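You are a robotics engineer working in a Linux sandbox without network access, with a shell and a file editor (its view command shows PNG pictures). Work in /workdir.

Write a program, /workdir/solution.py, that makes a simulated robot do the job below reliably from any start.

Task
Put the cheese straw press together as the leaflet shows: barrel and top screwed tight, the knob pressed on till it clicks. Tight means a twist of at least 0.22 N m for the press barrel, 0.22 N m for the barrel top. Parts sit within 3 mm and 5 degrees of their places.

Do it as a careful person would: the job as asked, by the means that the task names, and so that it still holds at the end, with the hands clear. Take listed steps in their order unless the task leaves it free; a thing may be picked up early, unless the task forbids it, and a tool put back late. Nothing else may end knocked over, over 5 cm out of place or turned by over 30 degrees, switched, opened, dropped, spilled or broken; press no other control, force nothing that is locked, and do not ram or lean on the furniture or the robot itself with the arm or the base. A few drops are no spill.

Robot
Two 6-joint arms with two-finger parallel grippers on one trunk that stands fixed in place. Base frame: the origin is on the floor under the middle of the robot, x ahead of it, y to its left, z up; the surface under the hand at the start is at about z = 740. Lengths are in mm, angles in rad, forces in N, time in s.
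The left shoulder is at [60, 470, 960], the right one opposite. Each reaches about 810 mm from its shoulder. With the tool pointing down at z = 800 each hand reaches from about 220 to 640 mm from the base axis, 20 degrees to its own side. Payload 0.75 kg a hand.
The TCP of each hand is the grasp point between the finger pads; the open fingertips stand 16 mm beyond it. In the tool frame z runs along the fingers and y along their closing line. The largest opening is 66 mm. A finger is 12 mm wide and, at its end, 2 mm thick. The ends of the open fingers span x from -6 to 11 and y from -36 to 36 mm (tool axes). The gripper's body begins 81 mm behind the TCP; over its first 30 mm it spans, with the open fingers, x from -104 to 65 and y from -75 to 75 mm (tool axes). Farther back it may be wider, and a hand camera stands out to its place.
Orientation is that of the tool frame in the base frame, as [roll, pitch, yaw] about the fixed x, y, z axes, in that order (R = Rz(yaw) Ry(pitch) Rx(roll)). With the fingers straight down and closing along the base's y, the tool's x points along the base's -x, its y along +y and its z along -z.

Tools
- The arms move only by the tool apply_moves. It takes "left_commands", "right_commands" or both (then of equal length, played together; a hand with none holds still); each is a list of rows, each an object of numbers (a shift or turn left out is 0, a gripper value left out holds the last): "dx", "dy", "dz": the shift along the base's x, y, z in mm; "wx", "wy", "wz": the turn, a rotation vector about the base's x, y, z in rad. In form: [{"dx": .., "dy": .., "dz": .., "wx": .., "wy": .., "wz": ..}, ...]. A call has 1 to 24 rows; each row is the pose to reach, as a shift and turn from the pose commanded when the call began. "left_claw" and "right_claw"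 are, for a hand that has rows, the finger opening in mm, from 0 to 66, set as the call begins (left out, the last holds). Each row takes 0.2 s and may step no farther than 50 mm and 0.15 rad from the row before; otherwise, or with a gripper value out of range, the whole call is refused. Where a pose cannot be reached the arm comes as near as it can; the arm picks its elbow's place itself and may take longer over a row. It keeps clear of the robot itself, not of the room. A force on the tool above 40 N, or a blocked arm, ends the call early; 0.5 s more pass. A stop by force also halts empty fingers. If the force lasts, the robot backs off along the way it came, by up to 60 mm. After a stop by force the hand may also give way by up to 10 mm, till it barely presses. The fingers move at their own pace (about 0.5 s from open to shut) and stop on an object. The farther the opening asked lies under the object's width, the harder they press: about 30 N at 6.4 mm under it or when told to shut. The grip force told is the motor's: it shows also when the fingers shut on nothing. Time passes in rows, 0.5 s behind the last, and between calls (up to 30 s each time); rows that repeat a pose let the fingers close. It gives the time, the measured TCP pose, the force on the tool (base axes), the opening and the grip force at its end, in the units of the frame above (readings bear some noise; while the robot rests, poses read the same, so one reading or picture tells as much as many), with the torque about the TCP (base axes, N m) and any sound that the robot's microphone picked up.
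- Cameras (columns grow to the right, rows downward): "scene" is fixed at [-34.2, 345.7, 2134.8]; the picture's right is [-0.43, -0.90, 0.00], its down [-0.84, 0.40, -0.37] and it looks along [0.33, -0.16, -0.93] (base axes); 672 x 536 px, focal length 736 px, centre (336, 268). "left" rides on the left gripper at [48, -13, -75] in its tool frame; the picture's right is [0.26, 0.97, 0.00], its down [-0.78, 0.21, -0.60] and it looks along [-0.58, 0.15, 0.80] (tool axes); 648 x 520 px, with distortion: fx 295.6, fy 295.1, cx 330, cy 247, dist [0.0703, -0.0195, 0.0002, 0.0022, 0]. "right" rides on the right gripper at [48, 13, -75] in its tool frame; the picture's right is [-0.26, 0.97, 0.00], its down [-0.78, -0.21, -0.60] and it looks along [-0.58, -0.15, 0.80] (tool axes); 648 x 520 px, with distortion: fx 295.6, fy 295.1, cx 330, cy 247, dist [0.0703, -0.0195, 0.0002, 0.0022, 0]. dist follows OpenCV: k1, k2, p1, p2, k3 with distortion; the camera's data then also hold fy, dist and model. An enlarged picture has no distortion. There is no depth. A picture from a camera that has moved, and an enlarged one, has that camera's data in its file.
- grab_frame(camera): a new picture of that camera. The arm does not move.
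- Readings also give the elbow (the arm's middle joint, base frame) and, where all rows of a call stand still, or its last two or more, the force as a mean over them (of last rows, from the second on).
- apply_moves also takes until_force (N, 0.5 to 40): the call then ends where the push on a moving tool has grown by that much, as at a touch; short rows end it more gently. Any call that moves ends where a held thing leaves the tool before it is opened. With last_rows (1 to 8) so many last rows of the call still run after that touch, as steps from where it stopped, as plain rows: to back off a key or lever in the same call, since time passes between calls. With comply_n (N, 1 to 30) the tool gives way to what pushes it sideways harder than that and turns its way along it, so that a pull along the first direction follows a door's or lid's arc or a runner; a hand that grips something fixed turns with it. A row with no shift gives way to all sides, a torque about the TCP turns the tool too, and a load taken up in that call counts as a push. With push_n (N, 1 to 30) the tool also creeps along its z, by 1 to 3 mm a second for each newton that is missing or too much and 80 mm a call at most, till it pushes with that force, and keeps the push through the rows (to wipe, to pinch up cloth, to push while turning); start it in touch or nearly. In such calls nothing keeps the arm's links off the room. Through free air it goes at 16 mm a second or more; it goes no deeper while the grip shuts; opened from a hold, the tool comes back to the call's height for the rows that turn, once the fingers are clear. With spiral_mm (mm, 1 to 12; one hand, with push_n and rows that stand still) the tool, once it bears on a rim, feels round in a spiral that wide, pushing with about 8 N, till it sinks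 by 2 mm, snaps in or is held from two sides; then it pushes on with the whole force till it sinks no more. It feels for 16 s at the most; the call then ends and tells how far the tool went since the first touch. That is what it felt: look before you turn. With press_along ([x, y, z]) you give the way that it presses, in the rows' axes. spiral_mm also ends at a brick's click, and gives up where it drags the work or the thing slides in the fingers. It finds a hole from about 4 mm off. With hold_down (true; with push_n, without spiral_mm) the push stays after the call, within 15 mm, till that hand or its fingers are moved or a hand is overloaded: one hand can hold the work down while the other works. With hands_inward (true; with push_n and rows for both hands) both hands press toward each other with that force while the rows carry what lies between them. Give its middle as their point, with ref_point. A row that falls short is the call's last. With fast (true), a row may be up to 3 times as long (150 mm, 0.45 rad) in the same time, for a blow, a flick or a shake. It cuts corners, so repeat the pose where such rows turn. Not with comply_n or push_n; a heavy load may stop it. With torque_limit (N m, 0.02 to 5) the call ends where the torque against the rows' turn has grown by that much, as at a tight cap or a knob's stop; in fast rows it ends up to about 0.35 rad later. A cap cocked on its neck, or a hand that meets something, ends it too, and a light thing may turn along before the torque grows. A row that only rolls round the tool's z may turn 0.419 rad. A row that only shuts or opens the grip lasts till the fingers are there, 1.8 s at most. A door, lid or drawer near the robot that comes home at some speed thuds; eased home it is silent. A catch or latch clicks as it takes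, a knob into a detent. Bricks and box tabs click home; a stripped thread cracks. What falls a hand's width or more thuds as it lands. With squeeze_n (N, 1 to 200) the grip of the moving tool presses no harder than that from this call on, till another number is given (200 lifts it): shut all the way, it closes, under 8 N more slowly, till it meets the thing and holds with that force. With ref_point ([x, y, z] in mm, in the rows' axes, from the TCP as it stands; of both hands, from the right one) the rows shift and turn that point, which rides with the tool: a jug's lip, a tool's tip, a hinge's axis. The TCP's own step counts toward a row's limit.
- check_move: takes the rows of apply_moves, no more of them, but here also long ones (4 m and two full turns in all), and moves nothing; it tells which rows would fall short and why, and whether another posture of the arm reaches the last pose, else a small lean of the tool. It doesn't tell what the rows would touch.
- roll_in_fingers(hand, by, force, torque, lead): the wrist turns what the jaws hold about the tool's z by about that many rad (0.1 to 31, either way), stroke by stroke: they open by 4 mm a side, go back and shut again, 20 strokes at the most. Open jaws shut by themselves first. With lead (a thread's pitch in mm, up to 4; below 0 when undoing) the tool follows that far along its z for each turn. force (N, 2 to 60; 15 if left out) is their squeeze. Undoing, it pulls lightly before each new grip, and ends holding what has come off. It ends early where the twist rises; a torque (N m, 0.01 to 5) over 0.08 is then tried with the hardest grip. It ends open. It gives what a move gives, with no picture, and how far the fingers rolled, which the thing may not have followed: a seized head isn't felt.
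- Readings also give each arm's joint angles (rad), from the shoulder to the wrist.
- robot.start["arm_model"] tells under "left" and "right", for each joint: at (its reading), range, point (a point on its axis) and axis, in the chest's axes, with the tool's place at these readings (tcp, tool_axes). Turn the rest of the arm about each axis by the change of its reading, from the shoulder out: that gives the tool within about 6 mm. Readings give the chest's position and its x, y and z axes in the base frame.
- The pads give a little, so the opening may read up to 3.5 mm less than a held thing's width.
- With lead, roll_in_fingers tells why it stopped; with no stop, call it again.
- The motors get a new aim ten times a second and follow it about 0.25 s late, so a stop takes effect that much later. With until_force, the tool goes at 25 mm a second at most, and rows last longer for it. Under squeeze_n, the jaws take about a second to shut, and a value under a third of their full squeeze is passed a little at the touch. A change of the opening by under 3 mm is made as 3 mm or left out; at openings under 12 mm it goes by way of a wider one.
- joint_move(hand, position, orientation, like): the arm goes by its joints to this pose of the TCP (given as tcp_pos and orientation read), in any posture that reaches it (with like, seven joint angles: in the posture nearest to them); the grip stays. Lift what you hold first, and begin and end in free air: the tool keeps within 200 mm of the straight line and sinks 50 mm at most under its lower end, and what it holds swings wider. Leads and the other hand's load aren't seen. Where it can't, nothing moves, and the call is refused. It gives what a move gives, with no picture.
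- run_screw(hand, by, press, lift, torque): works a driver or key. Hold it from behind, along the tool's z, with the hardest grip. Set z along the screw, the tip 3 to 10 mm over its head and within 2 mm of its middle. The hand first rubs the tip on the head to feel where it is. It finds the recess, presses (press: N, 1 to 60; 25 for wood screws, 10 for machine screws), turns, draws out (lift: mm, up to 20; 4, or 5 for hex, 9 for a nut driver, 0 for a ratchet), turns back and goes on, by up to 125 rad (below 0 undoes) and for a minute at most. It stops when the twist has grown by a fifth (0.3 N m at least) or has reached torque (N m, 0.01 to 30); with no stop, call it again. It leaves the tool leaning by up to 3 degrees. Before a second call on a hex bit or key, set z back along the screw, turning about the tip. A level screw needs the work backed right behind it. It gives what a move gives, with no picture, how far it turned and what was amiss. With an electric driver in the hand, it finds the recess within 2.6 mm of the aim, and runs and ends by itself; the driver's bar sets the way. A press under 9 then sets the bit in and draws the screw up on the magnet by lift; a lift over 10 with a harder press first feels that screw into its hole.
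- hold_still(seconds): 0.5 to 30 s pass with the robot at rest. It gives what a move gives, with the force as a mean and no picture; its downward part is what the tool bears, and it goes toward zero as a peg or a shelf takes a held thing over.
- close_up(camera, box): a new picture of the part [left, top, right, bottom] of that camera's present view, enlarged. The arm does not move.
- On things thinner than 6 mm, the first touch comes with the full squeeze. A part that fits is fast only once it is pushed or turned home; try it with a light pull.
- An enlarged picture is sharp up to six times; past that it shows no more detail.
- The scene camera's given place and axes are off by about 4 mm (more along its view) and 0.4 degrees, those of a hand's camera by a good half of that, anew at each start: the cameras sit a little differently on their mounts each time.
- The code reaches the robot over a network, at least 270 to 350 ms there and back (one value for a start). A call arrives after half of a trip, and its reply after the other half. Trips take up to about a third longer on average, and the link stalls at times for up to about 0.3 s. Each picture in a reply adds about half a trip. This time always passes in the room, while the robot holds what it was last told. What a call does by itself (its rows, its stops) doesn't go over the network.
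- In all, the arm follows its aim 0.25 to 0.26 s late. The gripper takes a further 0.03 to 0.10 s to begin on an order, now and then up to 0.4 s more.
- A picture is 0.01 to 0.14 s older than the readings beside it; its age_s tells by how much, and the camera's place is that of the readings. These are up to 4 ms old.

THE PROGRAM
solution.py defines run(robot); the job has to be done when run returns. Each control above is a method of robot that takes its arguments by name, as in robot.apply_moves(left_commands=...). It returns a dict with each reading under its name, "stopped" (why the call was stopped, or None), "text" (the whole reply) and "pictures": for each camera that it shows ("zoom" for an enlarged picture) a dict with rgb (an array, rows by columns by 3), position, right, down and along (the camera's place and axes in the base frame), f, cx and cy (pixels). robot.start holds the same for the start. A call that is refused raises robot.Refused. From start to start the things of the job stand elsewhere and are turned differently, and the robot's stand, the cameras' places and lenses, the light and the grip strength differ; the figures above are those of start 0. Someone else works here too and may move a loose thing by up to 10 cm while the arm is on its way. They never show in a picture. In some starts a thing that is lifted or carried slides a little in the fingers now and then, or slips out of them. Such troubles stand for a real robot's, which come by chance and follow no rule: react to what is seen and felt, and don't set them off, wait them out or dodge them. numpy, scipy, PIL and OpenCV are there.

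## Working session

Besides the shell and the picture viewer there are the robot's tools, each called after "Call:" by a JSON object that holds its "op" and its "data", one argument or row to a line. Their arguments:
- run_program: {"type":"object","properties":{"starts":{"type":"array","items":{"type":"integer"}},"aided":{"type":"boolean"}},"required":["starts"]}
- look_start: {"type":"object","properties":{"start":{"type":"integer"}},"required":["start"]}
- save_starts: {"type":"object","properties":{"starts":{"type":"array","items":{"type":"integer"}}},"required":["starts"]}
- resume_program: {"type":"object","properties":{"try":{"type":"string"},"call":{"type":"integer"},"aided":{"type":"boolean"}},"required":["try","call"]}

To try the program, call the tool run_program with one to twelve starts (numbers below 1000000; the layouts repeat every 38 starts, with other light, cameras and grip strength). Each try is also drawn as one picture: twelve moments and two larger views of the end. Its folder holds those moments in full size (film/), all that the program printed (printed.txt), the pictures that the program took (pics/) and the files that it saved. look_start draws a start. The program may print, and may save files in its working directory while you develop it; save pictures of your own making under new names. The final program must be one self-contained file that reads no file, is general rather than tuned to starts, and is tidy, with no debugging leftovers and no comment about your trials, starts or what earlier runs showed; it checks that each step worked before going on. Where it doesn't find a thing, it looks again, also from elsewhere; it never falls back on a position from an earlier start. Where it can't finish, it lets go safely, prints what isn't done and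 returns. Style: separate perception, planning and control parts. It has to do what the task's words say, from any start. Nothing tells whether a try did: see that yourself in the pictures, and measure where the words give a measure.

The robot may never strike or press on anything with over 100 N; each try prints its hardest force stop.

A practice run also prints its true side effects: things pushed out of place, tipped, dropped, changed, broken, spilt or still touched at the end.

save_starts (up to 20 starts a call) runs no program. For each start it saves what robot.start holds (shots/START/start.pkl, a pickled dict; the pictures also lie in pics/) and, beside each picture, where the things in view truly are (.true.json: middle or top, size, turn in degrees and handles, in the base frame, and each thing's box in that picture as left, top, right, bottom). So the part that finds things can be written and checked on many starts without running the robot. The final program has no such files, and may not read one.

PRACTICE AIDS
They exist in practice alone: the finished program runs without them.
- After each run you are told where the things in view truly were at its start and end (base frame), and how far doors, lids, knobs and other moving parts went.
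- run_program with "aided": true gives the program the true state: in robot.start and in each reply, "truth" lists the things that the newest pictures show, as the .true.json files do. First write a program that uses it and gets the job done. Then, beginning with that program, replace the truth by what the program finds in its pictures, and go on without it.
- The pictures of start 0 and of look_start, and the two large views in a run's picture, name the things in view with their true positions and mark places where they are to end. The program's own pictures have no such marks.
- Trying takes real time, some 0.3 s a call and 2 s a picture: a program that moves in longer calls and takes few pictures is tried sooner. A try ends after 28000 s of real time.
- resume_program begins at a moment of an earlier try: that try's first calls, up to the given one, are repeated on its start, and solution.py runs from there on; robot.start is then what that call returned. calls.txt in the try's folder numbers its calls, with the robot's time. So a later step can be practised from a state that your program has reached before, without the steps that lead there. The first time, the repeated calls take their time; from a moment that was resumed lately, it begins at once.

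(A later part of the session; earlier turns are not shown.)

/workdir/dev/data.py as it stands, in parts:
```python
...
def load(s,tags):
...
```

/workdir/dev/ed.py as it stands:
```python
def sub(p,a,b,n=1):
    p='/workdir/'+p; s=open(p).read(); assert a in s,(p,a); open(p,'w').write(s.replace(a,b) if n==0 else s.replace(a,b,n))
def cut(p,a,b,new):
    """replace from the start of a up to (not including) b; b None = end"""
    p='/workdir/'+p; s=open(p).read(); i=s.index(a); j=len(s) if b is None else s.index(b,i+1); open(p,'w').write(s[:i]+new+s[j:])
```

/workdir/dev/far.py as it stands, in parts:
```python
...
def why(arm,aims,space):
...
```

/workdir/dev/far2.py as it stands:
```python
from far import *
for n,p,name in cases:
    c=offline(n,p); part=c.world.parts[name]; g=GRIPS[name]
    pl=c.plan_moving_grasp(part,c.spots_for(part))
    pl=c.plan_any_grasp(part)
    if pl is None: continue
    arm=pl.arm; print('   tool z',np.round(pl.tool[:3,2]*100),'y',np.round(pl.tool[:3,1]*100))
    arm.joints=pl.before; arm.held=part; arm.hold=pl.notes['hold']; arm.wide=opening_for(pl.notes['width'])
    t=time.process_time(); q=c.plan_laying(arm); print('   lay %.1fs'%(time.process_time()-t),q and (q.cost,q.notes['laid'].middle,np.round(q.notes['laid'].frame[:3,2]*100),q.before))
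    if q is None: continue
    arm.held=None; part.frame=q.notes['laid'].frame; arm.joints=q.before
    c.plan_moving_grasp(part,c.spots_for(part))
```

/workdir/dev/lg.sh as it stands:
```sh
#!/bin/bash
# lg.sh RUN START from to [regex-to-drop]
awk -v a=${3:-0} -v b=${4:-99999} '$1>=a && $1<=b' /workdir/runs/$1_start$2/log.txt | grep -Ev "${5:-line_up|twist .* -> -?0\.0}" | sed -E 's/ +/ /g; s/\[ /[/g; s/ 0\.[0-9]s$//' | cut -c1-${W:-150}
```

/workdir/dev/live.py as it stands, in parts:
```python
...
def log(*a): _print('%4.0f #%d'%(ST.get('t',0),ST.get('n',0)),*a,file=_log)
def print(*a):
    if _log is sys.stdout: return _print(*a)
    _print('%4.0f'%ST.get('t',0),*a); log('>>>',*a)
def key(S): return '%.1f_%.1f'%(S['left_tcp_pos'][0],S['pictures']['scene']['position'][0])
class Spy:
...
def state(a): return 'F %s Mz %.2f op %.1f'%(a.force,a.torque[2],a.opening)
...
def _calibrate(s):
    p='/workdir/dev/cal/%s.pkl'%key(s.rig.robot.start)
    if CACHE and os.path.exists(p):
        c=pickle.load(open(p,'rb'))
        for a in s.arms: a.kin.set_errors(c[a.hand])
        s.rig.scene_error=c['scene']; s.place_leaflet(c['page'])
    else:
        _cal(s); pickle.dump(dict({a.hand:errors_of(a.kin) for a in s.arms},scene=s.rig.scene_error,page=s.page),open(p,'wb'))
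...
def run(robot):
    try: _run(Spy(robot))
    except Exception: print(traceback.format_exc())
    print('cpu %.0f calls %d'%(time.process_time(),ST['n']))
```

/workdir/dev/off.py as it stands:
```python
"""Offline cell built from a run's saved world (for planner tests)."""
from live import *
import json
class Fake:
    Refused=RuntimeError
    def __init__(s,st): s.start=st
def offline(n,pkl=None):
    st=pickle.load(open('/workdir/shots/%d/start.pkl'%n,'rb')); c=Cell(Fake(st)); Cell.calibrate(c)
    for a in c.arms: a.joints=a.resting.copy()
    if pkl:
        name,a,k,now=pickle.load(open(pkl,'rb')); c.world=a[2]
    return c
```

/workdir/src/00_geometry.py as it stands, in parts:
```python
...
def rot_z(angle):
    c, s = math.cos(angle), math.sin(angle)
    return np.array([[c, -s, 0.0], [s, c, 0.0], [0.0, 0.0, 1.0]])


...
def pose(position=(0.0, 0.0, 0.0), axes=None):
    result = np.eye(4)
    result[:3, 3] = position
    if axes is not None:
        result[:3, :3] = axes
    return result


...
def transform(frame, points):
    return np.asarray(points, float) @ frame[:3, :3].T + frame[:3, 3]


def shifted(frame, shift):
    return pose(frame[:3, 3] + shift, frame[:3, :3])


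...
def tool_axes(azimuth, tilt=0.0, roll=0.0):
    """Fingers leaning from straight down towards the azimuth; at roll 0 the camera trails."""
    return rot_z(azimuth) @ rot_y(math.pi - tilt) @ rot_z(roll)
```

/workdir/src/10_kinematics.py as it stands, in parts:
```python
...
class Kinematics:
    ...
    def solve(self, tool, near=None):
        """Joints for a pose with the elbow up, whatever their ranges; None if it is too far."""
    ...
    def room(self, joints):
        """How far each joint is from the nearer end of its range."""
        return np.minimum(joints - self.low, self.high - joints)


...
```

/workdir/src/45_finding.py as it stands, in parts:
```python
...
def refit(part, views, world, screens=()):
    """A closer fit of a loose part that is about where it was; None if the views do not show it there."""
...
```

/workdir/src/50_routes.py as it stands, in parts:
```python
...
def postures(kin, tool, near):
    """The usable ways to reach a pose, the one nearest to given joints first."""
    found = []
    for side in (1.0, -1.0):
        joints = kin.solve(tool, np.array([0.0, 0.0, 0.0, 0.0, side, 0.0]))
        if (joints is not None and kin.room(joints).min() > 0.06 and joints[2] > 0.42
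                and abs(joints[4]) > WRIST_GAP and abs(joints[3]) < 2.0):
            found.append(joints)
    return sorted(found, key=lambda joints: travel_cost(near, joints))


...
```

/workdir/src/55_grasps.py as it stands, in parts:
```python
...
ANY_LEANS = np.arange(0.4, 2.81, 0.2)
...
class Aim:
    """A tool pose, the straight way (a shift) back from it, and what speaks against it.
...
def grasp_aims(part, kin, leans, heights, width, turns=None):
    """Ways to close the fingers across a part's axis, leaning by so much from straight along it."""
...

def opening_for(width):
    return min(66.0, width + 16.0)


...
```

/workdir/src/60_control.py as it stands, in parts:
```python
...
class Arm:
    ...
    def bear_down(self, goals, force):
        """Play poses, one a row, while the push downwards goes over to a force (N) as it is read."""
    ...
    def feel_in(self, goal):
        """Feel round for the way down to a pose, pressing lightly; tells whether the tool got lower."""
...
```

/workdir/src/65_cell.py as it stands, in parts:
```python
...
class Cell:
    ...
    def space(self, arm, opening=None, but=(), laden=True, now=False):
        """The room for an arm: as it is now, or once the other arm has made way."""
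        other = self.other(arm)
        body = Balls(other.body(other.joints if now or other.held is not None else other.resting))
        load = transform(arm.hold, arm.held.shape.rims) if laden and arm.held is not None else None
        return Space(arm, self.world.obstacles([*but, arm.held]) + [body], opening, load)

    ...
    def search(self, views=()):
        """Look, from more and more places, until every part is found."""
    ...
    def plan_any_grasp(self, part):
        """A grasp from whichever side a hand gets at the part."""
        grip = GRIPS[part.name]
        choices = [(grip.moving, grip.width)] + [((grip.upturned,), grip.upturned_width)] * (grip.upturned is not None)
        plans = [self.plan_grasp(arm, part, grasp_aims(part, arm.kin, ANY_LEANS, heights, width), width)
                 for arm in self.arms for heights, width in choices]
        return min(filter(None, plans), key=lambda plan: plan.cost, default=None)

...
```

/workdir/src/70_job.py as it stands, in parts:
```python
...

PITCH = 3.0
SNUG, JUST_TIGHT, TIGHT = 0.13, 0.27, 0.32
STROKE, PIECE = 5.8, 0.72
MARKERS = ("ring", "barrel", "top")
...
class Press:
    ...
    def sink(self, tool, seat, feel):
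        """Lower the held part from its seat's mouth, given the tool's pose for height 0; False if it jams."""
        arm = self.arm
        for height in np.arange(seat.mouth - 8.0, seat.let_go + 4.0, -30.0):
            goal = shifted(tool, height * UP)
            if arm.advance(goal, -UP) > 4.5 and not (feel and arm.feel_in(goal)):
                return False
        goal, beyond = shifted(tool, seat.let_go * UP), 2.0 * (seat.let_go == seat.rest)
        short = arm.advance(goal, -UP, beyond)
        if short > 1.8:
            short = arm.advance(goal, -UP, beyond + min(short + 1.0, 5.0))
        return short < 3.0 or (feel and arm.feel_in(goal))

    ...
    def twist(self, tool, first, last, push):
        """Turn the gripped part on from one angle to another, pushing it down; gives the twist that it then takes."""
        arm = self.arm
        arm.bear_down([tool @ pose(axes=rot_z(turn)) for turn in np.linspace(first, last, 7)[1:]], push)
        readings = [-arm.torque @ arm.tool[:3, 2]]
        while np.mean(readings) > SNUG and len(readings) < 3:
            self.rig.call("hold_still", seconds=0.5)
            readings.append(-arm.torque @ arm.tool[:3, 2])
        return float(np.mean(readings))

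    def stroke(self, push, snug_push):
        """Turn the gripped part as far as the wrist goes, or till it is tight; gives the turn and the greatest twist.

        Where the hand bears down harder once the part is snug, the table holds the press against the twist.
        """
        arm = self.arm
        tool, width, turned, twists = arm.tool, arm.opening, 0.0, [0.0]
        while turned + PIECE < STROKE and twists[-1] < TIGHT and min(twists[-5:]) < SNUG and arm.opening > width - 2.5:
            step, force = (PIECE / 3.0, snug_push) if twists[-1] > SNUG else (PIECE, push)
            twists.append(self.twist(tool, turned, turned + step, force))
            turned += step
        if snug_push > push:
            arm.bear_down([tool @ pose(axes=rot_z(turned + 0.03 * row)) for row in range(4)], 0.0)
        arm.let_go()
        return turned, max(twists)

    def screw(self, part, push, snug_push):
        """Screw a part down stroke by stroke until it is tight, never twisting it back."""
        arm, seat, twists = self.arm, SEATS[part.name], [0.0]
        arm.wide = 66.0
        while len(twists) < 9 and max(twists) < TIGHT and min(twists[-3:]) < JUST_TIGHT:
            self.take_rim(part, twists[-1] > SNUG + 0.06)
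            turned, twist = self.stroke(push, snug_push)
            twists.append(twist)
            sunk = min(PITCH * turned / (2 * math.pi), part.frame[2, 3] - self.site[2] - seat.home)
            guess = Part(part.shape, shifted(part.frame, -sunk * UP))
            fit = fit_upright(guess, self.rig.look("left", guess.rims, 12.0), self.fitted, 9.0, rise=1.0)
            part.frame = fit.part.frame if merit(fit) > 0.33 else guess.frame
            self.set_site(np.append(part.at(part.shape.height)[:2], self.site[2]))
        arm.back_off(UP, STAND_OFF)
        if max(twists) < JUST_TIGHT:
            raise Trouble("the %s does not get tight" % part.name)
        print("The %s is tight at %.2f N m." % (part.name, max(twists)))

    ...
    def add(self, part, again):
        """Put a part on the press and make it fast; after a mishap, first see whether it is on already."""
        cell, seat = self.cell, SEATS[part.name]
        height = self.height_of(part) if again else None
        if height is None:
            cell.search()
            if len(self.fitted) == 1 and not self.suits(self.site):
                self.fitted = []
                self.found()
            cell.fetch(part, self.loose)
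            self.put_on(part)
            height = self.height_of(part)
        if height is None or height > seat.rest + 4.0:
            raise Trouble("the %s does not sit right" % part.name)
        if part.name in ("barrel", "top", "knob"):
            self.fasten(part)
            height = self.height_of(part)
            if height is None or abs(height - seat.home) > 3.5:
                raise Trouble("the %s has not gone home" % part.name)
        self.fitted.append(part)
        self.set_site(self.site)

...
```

View /tmp/s.png

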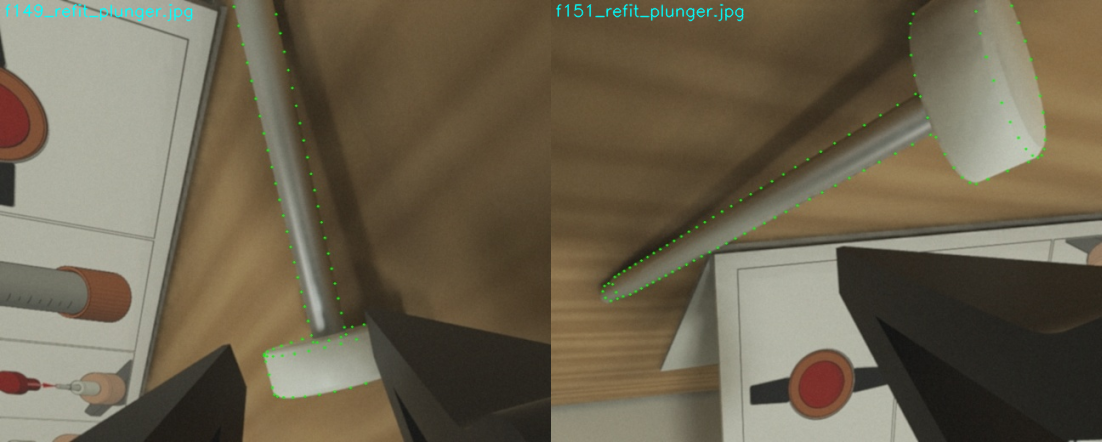

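```bash
cd /workdir && cat > /tmp/e.py <<'E'
import sys; sys.path.insert(0,'/workdir/dev')
from ed import *
sub('src/55_grasps.py','''def opening_for(width):''','''def skewed(aims):
    """Grasps of a lying part, also spun a little about the vertical; the closing fingers swing the part along."""
    for aim in aims:
        pad = transform(aim.tool, PAD)
        for spin in (0.0, 0.2, -0.2, 0.4, -0.4) if abs(aim.tool[2, 1]) < 0.55 else (0.0,):
            tool = pose(pad, rot_z(spin)) @ shifted(aim.tool, -pad)
            yield Aim(aim.cost + 4.0 * abs(spin), tool, rot_z(spin) @ aim.back, **aim.notes)


def opening_for(width):''')
sub('src/65_cell.py','grasp_aims(part, arm.kin, ANY_LEANS, heights, width), width)','skewed(grasp_aims(part, arm.kin, ANY_LEANS, heights, width)), width)')
sub('src/70_job.py','''        return short < 3.0 or (feel and arm.feel_in(goal))''','''        return short < np.clip((seat.mouth - seat.let_go) / 2.0, 3.0, 5.5) or (feel and arm.feel_in(goal))''')
cut('src/70_job.py','    def stroke(self, push, snug_push):','        if snug_push > push:','''    def stroke(self, free_turn, push, snug_push):
        """Turn the gripped part as far as the wrist goes, or till it is tight; gives the turn and the greatest twist.

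        Past the turn that is surely free, the steps are short.  Where the hand bears down harder once the
        part is snug, the table holds the press against the twist.
        """
        arm = self.arm
        tool, width, turned, twists = arm.tool, arm.opening, 0.0, [0.0]
        while twists[-1] < TIGHT and min(twists[-5:]) < SNUG and arm.opening > width - 2.5:
            if twists[-1] > SNUG:
                step, force = (TIGHT + 0.06 - twists[-1]) / THREAD_STIFFNESS, snug_push
            else:
                step, force = LONG_STEP if turned + LONG_STEP < free_turn else SHORT_STEP, push
            if turned + step > STROKE:
                break
            twists.append(self.twist(tool, turned, turned + step, force))
            turned += step
''')
sub('src/70_job.py','''            turned, twist = self.stroke(push, snug_push)
            twists.append(twist)
            sunk = min(PITCH * turned / (2 * math.pi), part.frame[2, 3] - self.site[2] - seat.home)
''','''            gap = part.frame[2, 3] - self.site[2] - seat.home
            turned, twist = self.stroke(2 * math.pi * (gap - 1.2) / PITCH, push, snug_push)
            twists.append(twist)
            sunk = min(PITCH * turned / (2 * math.pi), gap)
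''')
sub('src/70_job.py','STROKE, PIECE = 5.8, 0.72','STROKE, LONG_STEP, SHORT_STEP = 5.8, 0.72, 0.36')
sub('src/70_job.py','PITCH = 3.0','PITCH, THREAD_STIFFNESS = 3.0, 1.0')
sub('src/70_job.py','''        arm.bear_down([tool @ pose(axes=rot_z(turn)) for turn in np.linspace(first, last, 7)[1:]], push)
''','''        rows = 6 if push > 20.0 or last - first > 0.4 else 3
        arm.bear_down([tool @ pose(axes=rot_z(turn)) for turn in np.linspace(first, last, rows + 1)[1:]], push)
''')
sub('src/70_job.py','''        if height is None:
            cell.search()''','''        if height is None or height > seat.rest + 4.0:
            cell.search()''')
E
python /tmp/e.py; python dev/far2.py; grep -h "fit_upright \(barrel\|top\)" runs/030_start1[1789]/log.txt | awk '{print $1,$4,$5,$8,$9,$10,$11,$12,$13}' | head -0; for s in 11 17 18 19; do grep -E "fit_on_axis (barrel|top)|twist 5.8|fit_upright (barrel|top)" runs/030_start$s/log.txt | grep -A1 "twist 5.8" | grep fit_ | sed -E 's/.*fit_upright (.).* ([0-9.]+)\] err.* (-?[0-9.]+) ?\] tilt.*/\1 \2 (\3)/' | tr '\n' ' '; echo; done
```

```text
   0 #0 plan_moving_grasp barrel None 0.6s
   0 #0 plan_any_grasp barrel left 1.4 [ 1.6 55.   0. ] [ 0.3  0.8  1.  -0.   1.3  0.3] 0.4s
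   tool z [   7.   -1. -100.] y [  9. 100.   0.]
   lay 0.3s (np.float64(0.8484007371997778), array([519.8, 231.8, 765.5]), array([-38., -92.,   3.]), array([ 0.4,  0.7,  1.3,  0.1,  1.2, -1.5]))
   0 #0 plan_moving_grasp barrel left 0.5 [ 1.4 55.   0. ] [ 0.5  0.7  1.2 -0.1  1.3 -1.3] 0.1s
   0 #0 plan_moving_grasp barrel None 0.0s
   0 #0 plan_any_grasp barrel left 1.4 [ 1.8 55.   0. ] [ 0.2  0.7  1.2 -0.1  0.9  0.2] 0.3s
   tool z [ 27.  -0. -96.] y [  0. 100.   0.]
   lay 0.2s (np.float64(1.0767534704939414), array([562.4, 556.6, 765.5]), array([-71.,  71.,   3.]), array([-0.1,  0.8,  1.1, -0.2,  1.4,  2.3]))
   0 #0 plan_moving_grasp barrel left 0.8 [ 1.4 55.   0. ] [-0.2  0.6  1.4  0.2  1.1  2. ] 0.1s
   0 #0 plan_moving_grasp plunger None 0.1s
   0 #0 plan_any_grasp plunger right 2.1 [ 2.2 60.   0. ] [ 0.5  0.9  1.  -0.4  0.8  0.7] 0.5s
   tool z [ 49.  -5. -87.] y [11. 99.  0.]
   lay 0.4s (np.float64(1.1009309371408984), array([ 561. , -417.9,  751.7]), array([ -0., -99., -10.]), array([ 0.3,  0.8,  1.2, -0.5,  1.4,  2. ]))
   0 #0 plan_moving_grasp plunger right 1.0 [ 1.4 60.   0. ] [-0.   0.7  1.4  0.3  1.1  1.4] 0.1s
   0 #0 plan_moving_grasp plunger None 0.1s
   0 #0 plan_any_grasp plunger right 6.9 [2.4 6.  0. ] [ 0.7  0.8  1.2 -0.7  0.4  1.2] 0.4s
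   tool z [ 64.  22. -74.] y [-4. 97. 26.]
   lay 0.4s (np.float64(1.5667986033467067), array([ 350.6, -320.2,  751.7]), array([-38., -92., -10.]), array([ 0.8,  0.8,  1.3, -0.3,  1.7,  2.7]))
   0 #0 plan_moving_grasp plunger right 2.3 [ 1.4 60.   0. ] [0.4 0.1 2.3 0.4 0.5 1.9] 0.1s
   0 #0 plan_moving_grasp collar None 0.9s
   0 #0 plan_any_grasp collar right 1.5 [ 1.6 11.   0. ] [0.4 0.9 1.  0.  1.2 0.3] 0.3s
   tool z [   9.    0. -100.] y [ -4. 100.   0.]
   lay 0.2s (np.float64(0.42534448390227253), array([ 573., -364.,  752.]), array([ 92., -38.,   0.]), array([0.2, 0.8, 1.2, 0. , 1.1, 0.6]))
   0 #0 plan_moving_grasp collar right 1.8 [ 0.9 11.   0. ] [ 0.4  0.5  1.9 -1.   0.5 -1.5] 0.9s
b 768.9 (-2.1) b 766.3 (-2.7) b 763.9 (-2.1) t 867.7 (-1.8) t 865.1 (-1.4) t 862.3 (-1.2) 
b 769.2 (-1.8) b 766.9 (-2.1)  283 #130 fit_upright barrel 0.61/0.61 [313.1 225.4 764. ] err [ 0.5  1.1 -2. ] tilt 0.5/0 0.0s t 868.7 (-0.8) t 865.8 (-0.7) t 862.8 (-1.7) 
b 769.2 (-1.8)  228 #111 fit_upright barrel 0.63/0.63 [435.6 116.4 767. ] err [ 2.7 -3.6 -2. ] tilt 0.1/0 0.0s b 764.3 (-1.7) t 868.6 (-0.9) t 865.8 (-0.7) t 863.1 (-1.4) 
b 769.3 (-1.7)  247 #115 fit_upright barrel 0.62/0.62 [413.6 164.  767. ] err [ 1.9  1.8 -2. ] tilt 0.4/0 0.0s b 764.2 (-1.8) t 868.2 (-1.3) t 865.4 (-1.1) t 862.7 (-0.8) 
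```

```bash
cd /workdir && cat > dev/t.py <<'E'
from far import *
c=offline(10,'runs/030_start10/fits/153_refit_plunger.pkl'); part=c.world.parts['plunger']
name,a,k,now=pickle.load(open('runs/030_start10/fits/153_refit_plunger.pkl','rb'))
for rep in range(2):
  print(part.frame[:3,3],part.frame[:3,2]*100)
  arm=c.right
  for hs,w in (((35.,60.),10.),((6.,),40.2)):
    r,ok=why(arm,list(skewed(grasp_aims(part,arm.kin,ANY_LEANS,hs,w))),c.space(arm,opening_for(w)))
    print(arm.hand,hs,dict(r),[(round(float(a.cost),1),np.round(a.notes['kind'],1),np.round(a.tool[:3,2]*100)) for a,j in ok if a.notes['kind'][2]==0][:9])
  part.frame=refit(*a).part.frame
E
python dev/t.py
```

```text
[625.7 -58.8 762.4] [ 94.  -31.9 -12.1]
right (35.0, 60.0) {'reach': 1479, 'ok': 1, 'hit knob': 4, 'hit 5': 2} []
right (6.0,) {'reach': 708, 'hit 0': 11, 'hit 5': 8, 'ok': 11, 'pathhit': 1, 'hit knob': 13} [(4.3, array([2.2, 6. , 0. ]), array([ 60.,  22., -77.])), (5.1, array([2.2, 6. , 0. ]), array([ 55.,  34., -77.])), (5.9, array([2.2, 6. , 0. ]), array([ 47.,  44., -77.])), (4.6, array([2.4, 6. , 0. ]), array([ 64.,  22., -74.])), (4.3, array([2.4, 6. , 0. ]), array([ 73.,  11., -67.])), (4.7, array([2.6, 6. , 0. ]), array([ 78.,  19., -60.])), (4.7, array([2.6, 6. , 0. ]), array([ 78.,  19., -60.]))]
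[627.4 -55.9 760.1] [ 91.7 -39.4  -6.5]
right (35.0, 60.0) {'reach': 1499, 'hit plunger': 2} []
right (6.0,) {'reach': 728, 'hit 0': 8, 'hit 5': 10, 'ok': 2, 'hit knob': 8, 'pathhit': 2} [(4.7, array([2.4, 6. , 0. ]), array([ 69.,  17., -70.]))]
```

```bash
cd /workdir && cat > dev/t.py <<'E'
from far import *
c=offline(10,'runs/030_start10/fits/153_refit_plunger.pkl'); part=c.world.parts['plunger']
arm=c.right; print(arm.kin.shoulder,c.left.kin.shoulder,arm.kin.low,arm.kin.high, arm.kin.offset*57)
np.set_printoptions(precision=2)
for h in (6,35,60):
  for az in (-0.33,-0.13,0.07,0.3,0.55):
    print(h,az,end=' ')
    for tilt in (0.6,0.8,1.0,1.2):
        ax=tool_axes(az,tilt); t=pose(part.at(h)-ax@PAD,ax); j=arm.kin.solve(t,np.array([0,0,0,0,1.,0]))
        print(None if j is None else j[2:5],end=' ')
    print()
E
python dev/t.py
```

```text
[  59.5 -471.6  960. ] [ 60.  472.2 960.3] [-3.1 -1.8  0.  -3.1 -1.8 -3.1] [3.1 1.2 3.1 3.1 2.2 3.1] [-0.5  0.2 -0.2  1.4  0.1  2.4]Traceback (most recent call last):
  File "/workdir/dev/t.py", line 7, in <module>
    print(h,az,end=' ')
    ~~~~~^^^^^^^^^^^^^^
TypeError: print() got an unexpected keyword argument 'end'
```

```bash
cd /workdir && sed -i 's/^from far import \*/from far import *\nfrom builtins import print/' dev/t.py && python dev/t.py
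```

```text
[  59.5 -471.6  960. ] [ 60.  472.2 960.3] [-3.1 -1.8  0.  -3.1 -1.8 -3.1] [3.1 1.2 3.1 3.1 2.2 3.1] [-0.5  0.2 -0.2  1.4  0.1  2.4]
6 -0.33 None None None None 
6 -0.13 None None [ 0.58 -1.12  0.88] [ 0.65 -1.45  0.9 ] 
6 0.07 None [ 0.72 -0.8   0.71] [ 0.9  -1.29  0.61] [ 0.97 -1.74  0.69] 
6 0.3 [ 0.56 -0.32  0.8 ] [ 0.91 -0.71  0.46] [ 1.08 -1.55  0.35] [ 1.16 -2.2   0.5 ] 
6 0.55 [ 0.67 -0.1   0.69] [ 0.99 -0.26  0.29] [ 1.16 -2.3   0.1 ] [ 1.24 -2.92  0.4 ] 
35 -0.33 None None None None 
35 -0.13 None None None [ 0.41 -1.36  0.88] 
35 0.07 None [ 0.48 -0.69  0.77] [ 0.75 -1.2   0.6 ] [ 0.84 -1.69  0.64] 
35 0.3 None [ 0.74 -0.58  0.5 ] [ 0.95 -1.39  0.32] [ 1.04 -2.18  0.44] 
35 0.55 None [ 0.83 -0.13  0.36] [ 1.03 -1.75  0.04] [ 1.13 -3.01  0.33] 
60 -0.33 None None None None 
60 -0.13 None None None None 
60 0.07 None None [ 0.57 -1.07  0.61] [ 0.7  -1.61  0.6 ] 
60 0.3 None [ 0.53 -0.46  0.58] [ 0.82 -1.18  0.31] [ 0.93 -2.12  0.38] 
60 0.55 None [ 0.64 -0.05  0.45] [ 0.9  -0.26  0.06] [ 1.   -3.1   0.26] 
```

```bash
cd /workdir && python - <<'E'
import sys; sys.path.insert(0,'/workdir/dev')
from ed import *
sub('src/50_routes.py','kin.room(joints).min() > 0.06 and','kin.room(joints).min() > 0.03 and')
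sub('dev/live.py',"print('cpu %.0f calls %d'%(time.process_time(),ST['n']))","import resource; print('cpu %.0f calls %d MB %d'%(time.process_time(),ST['n'],resource.getrusage(0).ru_maxrss/1024))")
sub('dev/live.py',"    _print('%4.0f'%ST.get('t',0),*a); log('>>>',*a)","    log('>>>',*a)\n    if 'is in place' not in str(a[0]): _print('%4.0f'%ST.get('t',0),*[str(x).replace('; the commanded pose is now the measured one','') for x in a])")
E
du -sh runs; df -h /workdir | tail -1
```

```text
4.3G	runs
/dev/vda        252G  5.8G   76G   8% /
```

Call:
{"op": "run_program", "data": {
  "starts": [10,38,39,40,41,42,43,46],
  "aided": true
}}

```text
start 10: the program ran to its end; ended at 1163 s after 518 calls; force stops 0; side effects: none; picture: runs/031_start10/film.png
truly, at the start (base frame, mm): press foot ring middle [475.0, 160.0, 758.0], turned -104.0 degrees; star die middle [604.0, 199.0, 746.0], turned -48.0 degrees; plunger middle [701.0, -83.0, 753.0], turned -110.0 degrees; finger yoke middle [471.0, 621.0, 754.0], turned -76.0 degrees; stop collar middle [327.0, 121.0, 749.0], turned 138.0 degrees; press barrel middle [597.0, 564.0, 805.0], turned -107.0 degrees; barrel top middle [485.0, -208.0, 758.0], turned -151.0 degrees; palm knob middle [530.0, -124.0, 765.0], turned -123.0 degrees; maple board middle [431.0, -87.0, 745.0], turned -97.0 degrees
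truly, at the end (base frame, mm): press foot ring middle [461.0, 169.0, 758.0], turned 148.0 degrees; plunger middle [461.0, 170.0, 837.0], turned 1.0 degrees; finger yoke middle [461.0, 169.0, 858.0], turned 146.0 degrees; stop collar middle [461.0, 170.0, 889.0], turned -177.0 degrees; press barrel middle [461.0, 169.0, 820.0], turned 91.0 degrees; barrel top middle [461.0, 169.0, 871.0], turned -165.0 degrees; palm knob middle [461.0, 170.0, 923.0], turned -75.0 degrees; maple board middle [451.0, 492.0, 745.0], turned -91.0 degrees
 344 The barrel is tight at 0.33 N m.
 438 Trouble with the plunger: the plunger does not stay where it is seen.
 744 Trouble with the top: the left hand was stopped: stopped in row 4 (left hand): the held thing left the tool.
 962 The top is tight at 0.53 N m.
1002 Trouble with the collar: the left hand was stopped: stopped in row 6 (left hand): the held thing left the tool.
1158 The press is put together.
1163 cpu 62 calls 518 MB 232

start 38: the program ran to its end; ended at 1112 s after 493 calls; force stops 1, the hardest at 41 N; side effects: none; picture: runs/031_start38/film.png
truly, at the start (base frame, mm): press foot ring middle [461.0, 155.0, 758.0], turned -87.0 degrees; star die middle [545.0, 423.0, 756.0], turned -83.0 degrees; plunger middle [382.0, -104.0, 832.0], turned -62.0 degrees; finger yoke middle [393.0, 593.0, 755.0], turned 165.0 degrees; stop collar middle [383.0, 134.0, 749.0], turned -165.0 degrees; press barrel middle [573.0, 252.0, 795.0], turned -56.0 degrees; barrel top middle [392.0, 252.0, 748.0], turned 139.0 degrees; palm knob middle [569.0, -10.0, 765.0], turned -165.0 degrees; maple board middle [450.0, -100.0, 745.0], turned -92.0 degrees; maple board middle [459.0, 514.0, 745.0],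 turned -74.0 degrees
truly, at the end (base frame, mm): press foot ring middle [446.0, 170.0, 758.0], turned 87.0 degrees; plunger middle [446.0, 170.0, 837.0], turned -25.0 degrees; finger yoke middle [446.0, 170.0, 858.0], turned 139.0 degrees; stop collar middle [445.0, 170.0, 889.0], turned -141.0 degrees; press barrel middle [446.0, 170.0, 820.0], turned 93.0 degrees; barrel top middle [446.0, 170.0, 871.0], turned 105.0 degrees; palm knob middle [446.0, 170.0, 923.0], turned -43.0 degrees; maple board middle [459.0, 514.0, 745.0], turned -74.0 degrees
 507 Trouble with the barrel: the left hand was stopped: stopped in row 8 (left hand): the force on the tool passed its limit at 41 N (the readings are from after the stop).
 559 The barrel is tight at 0.33 N m.
 927 The top is tight at 0.46 N m.
1107 The press is put together.
1112 cpu 46 calls 493 MB 231

start 39: the program ran to its end; ended at 1116 s after 516 calls; force stops 0; side effects: none; picture: runs/031_start39/film.png
truly, at the start (base frame, mm): press foot ring middle [491.0, 119.0, 758.0], turned -80.0 degrees; star die middle [445.0, 43.0, 746.0], turned -83.0 degrees; plunger middle [619.0, -193.0, 822.0], turned -167.0 degrees; finger yoke middle [334.0, 137.0, 745.0], turned -160.0 degrees; stop collar middle [306.0, -229.0, 759.0], turned -71.0 degrees; press barrel middle [570.0, 495.0, 805.0], turned 132.0 degrees; barrel top middle [370.0, -117.0, 758.0], turned 59.0 degrees; palm knob middle [586.0, 48.0, 755.0], turned 43.0 degrees; maple board middle [441.0, -162.0, 745.0], turned -85.0 degrees
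truly, at the end (base frame, mm): press foot ring middle [325.0, -15.0, 769.0], turned 100.0 degrees; plunger middle [246.0, -29.0, 767.0], turned 99.0 degrees; finger yoke middle [227.0, -33.0, 768.0], turned 100.0 degrees; stop collar middle [464.0, 141.0, 749.0], turned 96.0 degrees; press barrel middle [264.0, -26.0, 768.0], turned -80.0 degrees; barrel top middle [213.0, -35.0, 767.0], turned 98.0 degrees; palm knob middle [586.0, 48.0, 755.0], turned 43.0 degrees; maple board middle [470.0, 467.0, 745.0], turned -85.0 degrees
 466 The barrel is tight at 0.39 N m.
 578 Trouble with the yoke: the left hand was stopped: stopped in row 9 (left hand): the held thing left the tool.
 870 The top is tight at 0.46 N m.
 982 Trouble with the collar: the press is not where it stood.
1013 Trouble with the collar: the press is not to be seen where it stood.
1031 Trouble with the collar: the press is not to be seen where it stood.
1050 Trouble with the collar: the press is not to be seen where it stood.
1068 Trouble with the collar: the press is not to be seen where it stood.
1086 Trouble with the collar: the press is not to be seen where it stood.
1106 Trouble with the collar: the press is not to be seen where it stood.
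1106 Stopping: the collar could not be put on.  Not done: collar, knob.
1116 cpu 57 calls 516 MB 241

start 40: the program ran to its end; ended at 1059 s after 466 calls; force stops 0; side effects: none; picture: runs/031_start40/film.png
truly, at the start (base frame, mm): press foot ring middle [534.0, 206.0, 758.0], turned -104.0 degrees; star die middle [377.0, 172.0, 746.0], turned -8.0 degrees; plunger middle [541.0, -223.0, 832.0], turned -149.0 degrees; finger yoke middle [376.0, 312.0, 745.0], turned 147.0 degrees; stop collar middle [311.0, -107.0, 759.0], turned 122.0 degrees; press barrel middle [609.0, 396.0, 805.0], turned 44.0 degrees; barrel top middle [593.0, 94.0, 748.0], turned 69.0 degrees; palm knob middle [369.0, 18.0, 765.0], turned -80.0 degrees; maple board middle [458.0, -104.0, 745.0], turned -93.0 degrees; maple board middle [509.0, 448.0, 745.0], turned -106.0 degrees
truly, at the end (base frame, mm): press foot ring middle [448.0, 168.0, 758.0], turned 167.0 degrees; star die middle [448.0, 168.0, 759.0], turned -82.0 degrees; plunger middle [448.0, 168.0, 837.0], turned -96.0 degrees; finger yoke middle [448.0, 168.0, 858.0], turned 136.0 degrees; stop collar middle [448.0, 168.0, 889.0], turned -72.0 degrees; press barrel middle [448.0, 168.0, 820.0], turned -72.0 degrees; barrel top middle [448.0, 168.0, 871.0], turned -97.0 degrees; palm knob middle [448.0, 168.0, 923.0], turned -61.0 degrees; maple board middle [509.0, 448.0, 745.0], turned -106.0 degrees
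 518 The barrel is tight at 0.33 N m.
 902 The top is tight at 0.45 N m.
1053 The press is put together.
1058 cpu 52 calls 466 MB 240

start 41: the program ran to its end; ended at 1041 s after 458 calls; force stops 0; side effects: none; picture: runs/031_start41/film.png
truly, at the start (base frame, mm): press foot ring middle [410.0, 214.0, 758.0], turned -87.0 degrees; star die middle [452.0, 340.0, 746.0], turned -46.0 degrees; plunger middle [516.0, -204.0, 832.0], turned -146.0 degrees; finger yoke middle [316.0, 519.0, 755.0], turned 105.0 degrees; stop collar middle [471.0, 72.0, 749.0], turned -86.0 degrees; press barrel middle [487.0, 550.0, 805.0], turned 168.0 degrees; barrel top middle [290.0, 23.0, 757.0], turned 165.0 degrees; palm knob middle [452.0, -215.0, 765.0], turned -9.0 degrees; maple board middle [404.0, -112.0, 745.0], turned -92.0 degrees; leaflet middle [766.0, 200.0, 873.0], turned -82.0 degrees; maple board middle [385.0, 518.0, 745.0], turned -89.0 degrees
truly, at the end (base frame, mm): press foot ring middle [389.0, 193.0, 758.0], turned 158.0 degrees; star die middle [389.0, 192.0, 759.0], turned 177.0 degrees; finger yoke middle [389.0, 193.0, 858.0], turned 120.0 degrees; stop collar middle [389.0, 193.0, 889.0], turned -81.0 degrees; press barrel middle [389.0, 193.0, 820.0], turned 0.0 degrees; barrel top middle [389.0, 193.0, 871.0], turned 125.0 degrees; palm knob middle [389.0, 193.0, 923.0], turned 43.0 degrees; maple board middle [385.0, 518.0, 745.0], turned -89.0 degrees
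 252 Trouble with the die: the left hand was stopped: stopped in row 5 (left hand): the held thing left the tool.
 517 The barrel is tight at 0.34 N m.
 890 The top is tight at 0.67 N m.
1036 The press is put together.
1041 cpu 54 calls 458 MB 240

start 42: the program ran to its end; ended at 1011 s after 457 calls; force stops 0; side effects: none; picture: runs/031_start42/film.png
truly, at the start (base frame, mm): press foot ring middle [413.0, 281.0, 758.0], turned -96.0 degrees; star die middle [487.0, 584.0, 756.0], turned 141.0 degrees; plunger middle [372.0, -275.0, 753.0], turned 162.0 degrees; finger yoke middle [523.0, 299.0, 745.0], turned 59.0 degrees; stop collar middle [476.0, -163.0, 759.0], turned -10.0 degrees; press barrel middle [297.0, 514.0, 805.0], turned -170.0 degrees; barrel top middle [315.0, -28.0, 758.0], turned 50.0 degrees; palm knob middle [506.0, 31.0, 765.0], turned 88.0 degrees; maple board middle [382.0, -25.0, 745.0], turned -101.0 degrees; maple board middle [432.0, 548.0, 745.0], turned -86.0 degrees; leaflet middle [744.0, 226.0, 873.0], turned -94.0 degrees
truly, at the end (base frame, mm): press foot ring middle [360.0, 215.0, 758.0], turned 150.0 degrees; finger yoke middle [360.0, 215.0, 858.0], turned -20.0 degrees; stop collar middle [360.0, 215.0, 889.0], turned 31.0 degrees; press barrel middle [360.0, 215.0, 820.0], turned 31.0 degrees; barrel top middle [360.0, 215.0, 871.0], turned 48.0 degrees; palm knob middle [360.0, 215.0, 923.0], turned -61.0 degrees; maple board middle [432.0, 548.0, 745.0], turned -86.0 degrees
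 278 Trouble with the die: the left hand was stopped: stopped in row 7 (left hand): the held thing left the tool.
 492 The barrel is tight at 0.44 N m.
 832 The top is tight at 0.62 N m.
1006 The press is put together.
1011 cpu 53 calls 457 MB 239

start 43: the program ran to its end; ended at 1185 s after 514 calls; force stops 1, the hardest at 44 N; side effects: none; picture: runs/031_start43/film.png
truly, at the start (base frame, mm): press foot ring middle [390.0, 113.0, 758.0], turned -111.0 degrees; star die middle [514.0, 196.0, 746.0], turned 17.0 degrees; plunger middle [346.0, -58.0, 832.0], turned -40.0 degrees; finger yoke middle [464.0, 507.0, 755.0], turned -135.0 degrees; stop collar middle [497.0, -130.0, 759.0], turned 141.0 degrees; press barrel middle [363.0, 323.0, 805.0], turned -86.0 degrees; barrel top middle [291.0, 104.0, 748.0], turned -63.0 degrees; palm knob middle [441.0, 62.0, 755.0], turned -91.0 degrees; maple board middle [388.0, -138.0, 745.0], turned -97.0 degrees; maple board middle [387.0, 444.0, 745.0], turned -85.0 degrees; leaflet middle [708.0, 160.0, 873.0], turned -84.0 degrees
truly, at the end (base frame, mm): press foot ring middle [379.0, 125.0, 758.0], turned 165.0 degrees; star die middle [380.0, 125.0, 759.0], turned -83.0 degrees; finger yoke middle [379.0, 125.0, 858.0], turned 143.0 degrees; stop collar middle [379.0, 125.0, 889.0], turned -102.0 degrees; press barrel middle [379.0, 125.0, 820.0], turned 163.0 degrees; barrel top middle [379.0, 125.0, 871.0], turned -12.0 degrees; palm knob middle [379.0, 125.0, 923.0], turned -156.0 degrees; maple board middle [387.0, 444.0, 745.0], turned -85.0 degrees
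 488 The barrel is tight at 0.35 N m.
 677 Trouble with the top: the right hand was stopped: stopped in row 4 (right hand): the force on the tool passed its limit at 44 N (the readings are from after the stop).
 880 The top is tight at 0.49 N m.
1179 The press is put together.
1185 cpu 46 calls 514 MB 241

start 46: the program ran to its end; ended at 944 s after 441 calls; force stops 0; side effects: none; picture: runs/031_start46/film.png
truly, at the start (base frame, mm): press foot ring middle [446.0, 182.0, 758.0], turned -113.0 degrees; star die middle [311.0, 80.0, 746.0], turned -104.0 degrees; plunger middle [416.0, 105.0, 772.0], turned -6.0 degrees; finger yoke middle [523.0, 488.0, 755.0], turned -139.0 degrees; stop collar middle [531.0, 113.0, 749.0], turned -157.0 degrees; press barrel middle [324.0, 397.0, 805.0], turned -34.0 degrees; barrel top middle [553.0, -32.0, 754.0], turned 77.0 degrees; palm knob middle [332.0, -225.0, 765.0], turned 53.0 degrees; maple board middle [415.0, -141.0, 745.0], turned -107.0 degrees; maple board middle [437.0, 417.0, 745.0], turned -104.0 degrees; leaflet middle [755.0, 168.0, 873.0], turned -86.0 degrees
truly, at the end (base frame, mm): press foot ring middle [436.0, 193.0, 758.0], turned 176.0 degrees; star die middle [436.0, 193.0, 759.0], turned -154.0 degrees; plunger middle [436.0, 193.0, 837.0], turned 48.0 degrees; finger yoke middle [436.0, 193.0, 858.0], turned 144.0 degrees; stop collar middle [436.0, 193.0, 889.0], turned -110.0 degrees; press barrel middle [436.0, 193.0, 820.0], turned -133.0 degrees; barrel top middle [436.0, 193.0, 871.0], turned 134.0 degrees; palm knob middle [436.0, 193.0, 923.0], turned 103.0 degrees; maple board middle [437.0, 417.0, 745.0], turned -104.0 degrees
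 454 The barrel is tight at 0.39 N m.
 756 The top is tight at 0.58 N m.
 939 The press is put together.
 944 cpu 35 calls 441 MB 239
```

```bash
cd /workdir && dev/lg.sh 031 39 860 985 "XXX"; grep -n "" runs/031_start39/calls.txt | sed -n '395,405p' | cut -c1-200
```

```text
 861 #386 twist 2.5 push 5 -> 0.18 [-0.2 0.2 -1.1] F [2.7 -4.7 8.2] Mz 0.19 op 56.8
 866 #389 twist 2.7 push 5 -> 0.46 [0.1 0.8 -1.6] F [-1.7 1. -0.1] Mz 0.45 op 56.1
 867 #391 fit_upright top 0.74/0.74 [347.8 56. 862.9] err [3.6 0. -0.6] tilt 1.0/0
 870 #392 >>> The top is tight at 0.46 N m.
 884 #398 fit_upright barrel 0.15/0.15 [352.4 58.1 764.6] err [8.3 2.2 -0.4] tilt 0.1/0
 884 #398 fit_upright top 0.78/0.78 [347.1 55.6 862.8] err [3.1 -0.4 0.3] tilt 0.0/0
 884 #398 fit_upright top 0.39/0.39 [348. 55.8 868.5] err [4. -0.2 6. ] tilt 0.0/0
 884 #398 fit_on_axis top 0.79/0.79 [347.3 55.7 862.7] err [3.2 -0.3 0.2] tilt 0.7/0
 884 #398 >>> The top is in place.
 884 #398 plan_fitting_grasp collar None
 884 #398 plan_moving_grasp collar right 3.0 [0.6 11. 0. ] [0.7 0.7 1.5 0.1 1.6 -3. ]
 900 #402 refit collar None [376.0, -247.0, 759.0] [311.3 -227.5 758.3]
 908 #405 find ['collar'] collar 0.59 [381. -245. 759.] 5;
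 908 #405 plan_moving_grasp collar right 2.4 [0.6 11. 0. ] [0.8 0.7 1.4 -0.3 1.5 2.6]
 916 #408 refit collar 0.66/0.54 [381. -246.6 749.2] err [5.1 0.5 -0.8] tilt 0.8/0
 916 #408 plan_moving_grasp collar right 1.9 [0.6 11. 0. ] [0.7 0.8 1.2 -0.2 1.7 2.8]
 920 #409 line_up right [-0.5 -1. -0.4] F [1.2 0.8 1.6] Mz 0.01 op 41.6
 920 #410 still collar True 0.42 [-0.2 -0.2 0.1]
 923 #411 advance right z 769 [-0.7 -0.4 -0.5] [] F [1.1 1.5 1.4] Mz -0.03 op 41.6
 924 #412 grip right True 24.6 26.0 N 33.2
 926 #413 stand
 926 #414 fit_held collar 0.62/0.34 [381. -246. 794.7] err [5.1 1.1 -0.3] tilt 0.3/0
 926 #414 hold right [0.2 1.4 9.9] lean 32.4
 937 #417 fit_held collar 0.70/0.60 [289. 176.4 783.4] err [3. 1.4 0.4] tilt 0.0/1
 937 #417 hold right [0.1 1.4 10. ] lean 32.3
 946 #421 line_up right [-5.5 9.4 21.7] F [-7.5 -3.2 20.2] Mz -0.39 op 23.9
 949 #422 advance right z 763 [-2.4 17.6 34.4] [1.5] F [-11.6 -4.2 26.1] Mz -0.62 op 23.9
 952 #423 advance right z 763 [6.2 3.4 -4.1] [4.] F [-1.3 5.5 13.3] Mz -0.03 op 23.9
 955 #425 plan_fitting_grasp collar left 1.1 [0. 15. 0.] [0.9 0.3 2. -0.1 0.9 0.3]
 969 #429 refit collar 0.77/0.77 [296.6 177.1 739.5] err [3.6 0.1 -0.5] tilt 0.6/0
 969 #429 plan_fitting_grasp collar left 0.3 [0. 15. 0.] [0.9 0.3 2. -0.1 0.9 0.6]
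 972 #430 line_up left [0.1 -0.1 1.8] F [0.6 -0.6 1.9] Mz 0.02 op 42.1
 972 #431 still collar True 0.61 [-0.1 0.2 0.6]
 975 #432 advance left z 763 [0.5 0.4 -0.3] [] F [0.4 -0.7 2. ] Mz 0.00 op 42.1
 976 #433 grip left True 24.6 26.0 N 32.9
 982 #436 fit_held collar 0.62/0.32 [398.3 90.4 936.9] err [3.3 0.5 -0.1] tilt 0.3/1
 982 #436 hold left [-0.1 0.8 14.6] lean 0.5
 982 #437 fit_upright top 0.12/0.09 [354.9 44.9 862.9] err [141.9 79.9 104.4] tilt 0.0/91
 982 #438 fit_upright top 0.08/0.07 [354.3 39.7 862.7] err [141.3 74.7 104.2] tilt 0.0/91
 982 #438 >>> Trouble with the collar: the press is not where it stood.
 982 #438 recover
395:395 879.1 s apply_moves
396:396 881.3 s apply_moves
397:397 883.6 s apply_moves
398:398 884.0 s close_up
399:399 889.9 s apply_moves
400:400 895.6 s apply_moves
401:401 900.0 s apply_moves
402:402 900.3 s close_up
403:403 906.3 s apply_moves
404:404 908.1 s apply_moves
405:405 908.5 s grab_frame
```

View /workdir/runs/031_start39/film.png

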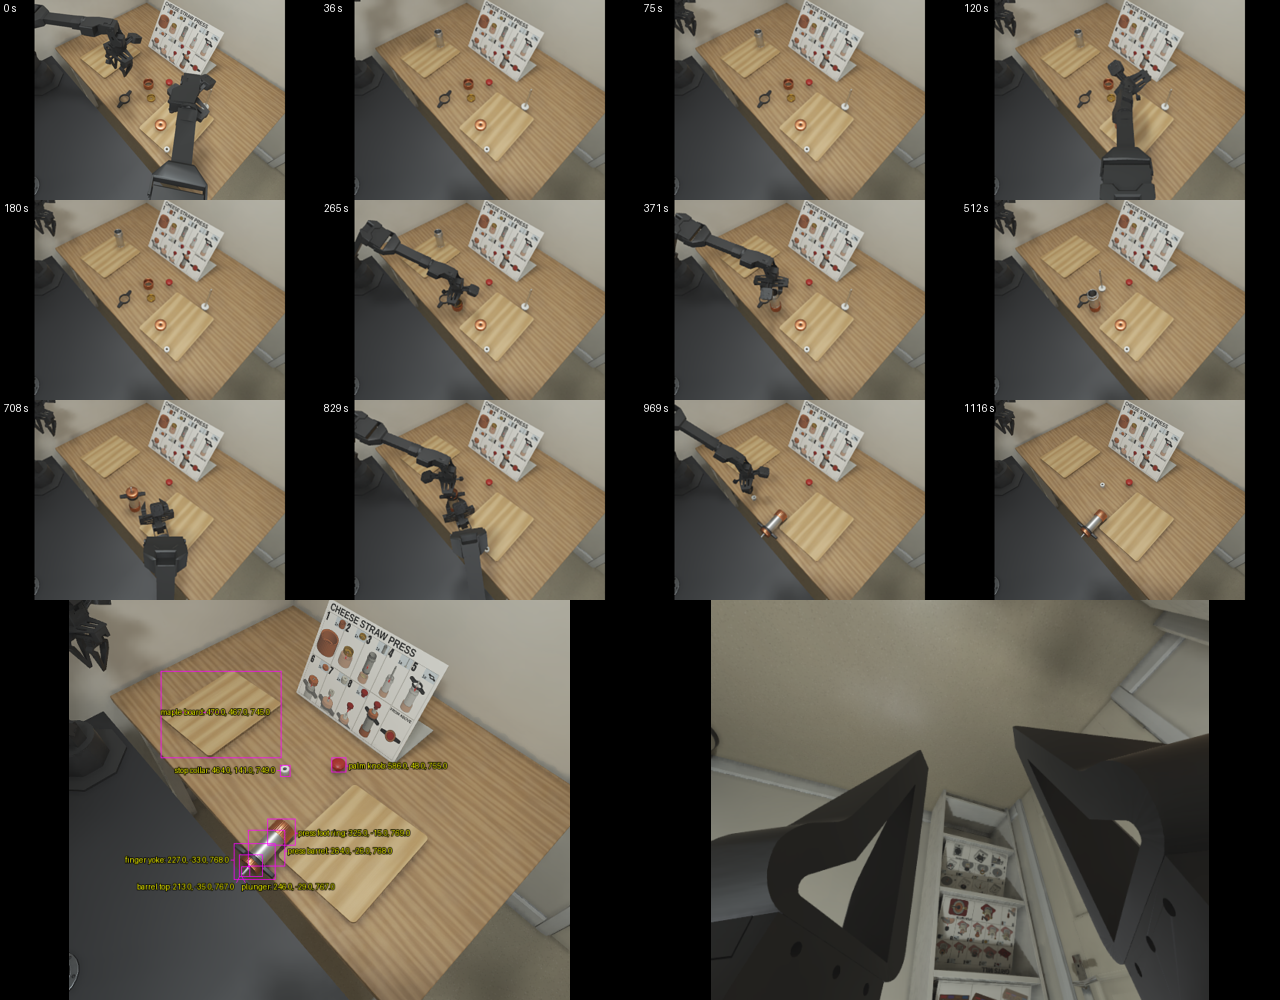

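```bash
cd /workdir && cat > solution.py <<'E'
import sys; sys.path.insert(0,'/workdir/dev')
from live import *
def run(robot):
    S=robot.start
    pickle.dump({k:v for k,v in S.items() if k!='pictures'},open('state.pkl','wb'))
    r=robot.close_up(camera='scene',box=[220,200,420,360]); cv2.imwrite('z.png',r['pictures']['zoom']['rgb'][...,::-1]); pickle.dump(r,open('z.pkl','wb'))
    r=robot.grab_frame(camera='left'); cv2.imwrite('l.png',r['pictures']['left']['rgb'][...,::-1])
E
```

```text
(no output)
```

Call:
{"op": "resume_program", "data": {
  "try": "031_start39",
  "call": 421,
  "aided": true
}}

```text
start 39: the program ran to its end; ended at 947 s after 2 calls; force stops 0; side effects: press collar is still touched; press yoke is still touched; picture: runs/032_start39/film.png
truly, at the start (base frame, mm): press foot ring middle [491.0, 119.0, 758.0], turned -80.0 degrees; star die middle [445.0, 43.0, 746.0], turned -83.0 degrees; plunger middle [619.0, -193.0, 822.0], turned -167.0 degrees; finger yoke middle [334.0, 137.0, 745.0], turned -160.0 degrees; stop collar middle [306.0, -229.0, 759.0], turned -71.0 degrees; press barrel middle [570.0, 495.0, 805.0], turned 132.0 degrees; barrel top middle [370.0, -117.0, 758.0], turned 59.0 degrees; palm knob middle [586.0, 48.0, 755.0], turned 43.0 degrees; maple board middle [441.0, -162.0, 745.0], turned -85.0 degrees
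truly, at the end (base frame, mm): press foot ring middle [344.0, 56.0, 761.0], turned 167.0 degrees; plunger middle [339.0, 64.0, 840.0], turned -152.0 degrees; finger yoke middle [338.0, 65.0, 860.0], turned 147.0 degrees; stop collar middle [279.0, 187.0, 787.0], turned 105.0 degrees; press barrel middle [340.0, 62.0, 823.0], turned -32.0 degrees; barrel top middle [337.0, 67.0, 874.0], turned -143.0 degrees; palm knob middle [586.0, 48.0, 755.0], turned 43.0 degrees; maple board middle [470.0, 467.0, 745.0], turned -85.0 degrees; maple board middle [441.0, -162.0, 745.0], turned -85.0 degrees
```

```bash
cd /workdir && cp dev/stub.py solution.py; cat > dev/t.py <<'E'
from live import *
from builtins import print
class Fake:
    Refused=RuntimeError
    def __init__(s,st): s.start=st
import subprocess
S=pickle.load(open('runs/032_start39/state.pkl','rb')); z=pickle.load(open('runs/032_start39/z.pkl','rb'))
print(S.keys()); print(S['right_tcp_pos'],S['right_orientation'],S['right_joint angles'])
E
python dev/t.py
```

```text
dict_keys(['stopped', 'text', 'time', 'left_tcp_pos', 'left_orientation', 'left_ft_force', 'left_mean force', 'left_torque', 'left_opening', 'left_finger_force', 'left_joint angles', 'left_elbow', 'right_tcp_pos', 'right_orientation', 'right_ft_force', 'right_mean force', 'right_torque', 'right_opening', 'right_finger_force', 'right_joint angles', 'right_elbow', "right joints allow a turn about the tool's z of", 'chest position', 'chest axes', 'truth', 'arm_model'])
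[287.3, 176.5, 790.7] [3.14, 0.555, -1.895] [1.23, 1.086, 0.0, 0.78, 0.014, 0.723, -0.024]
```

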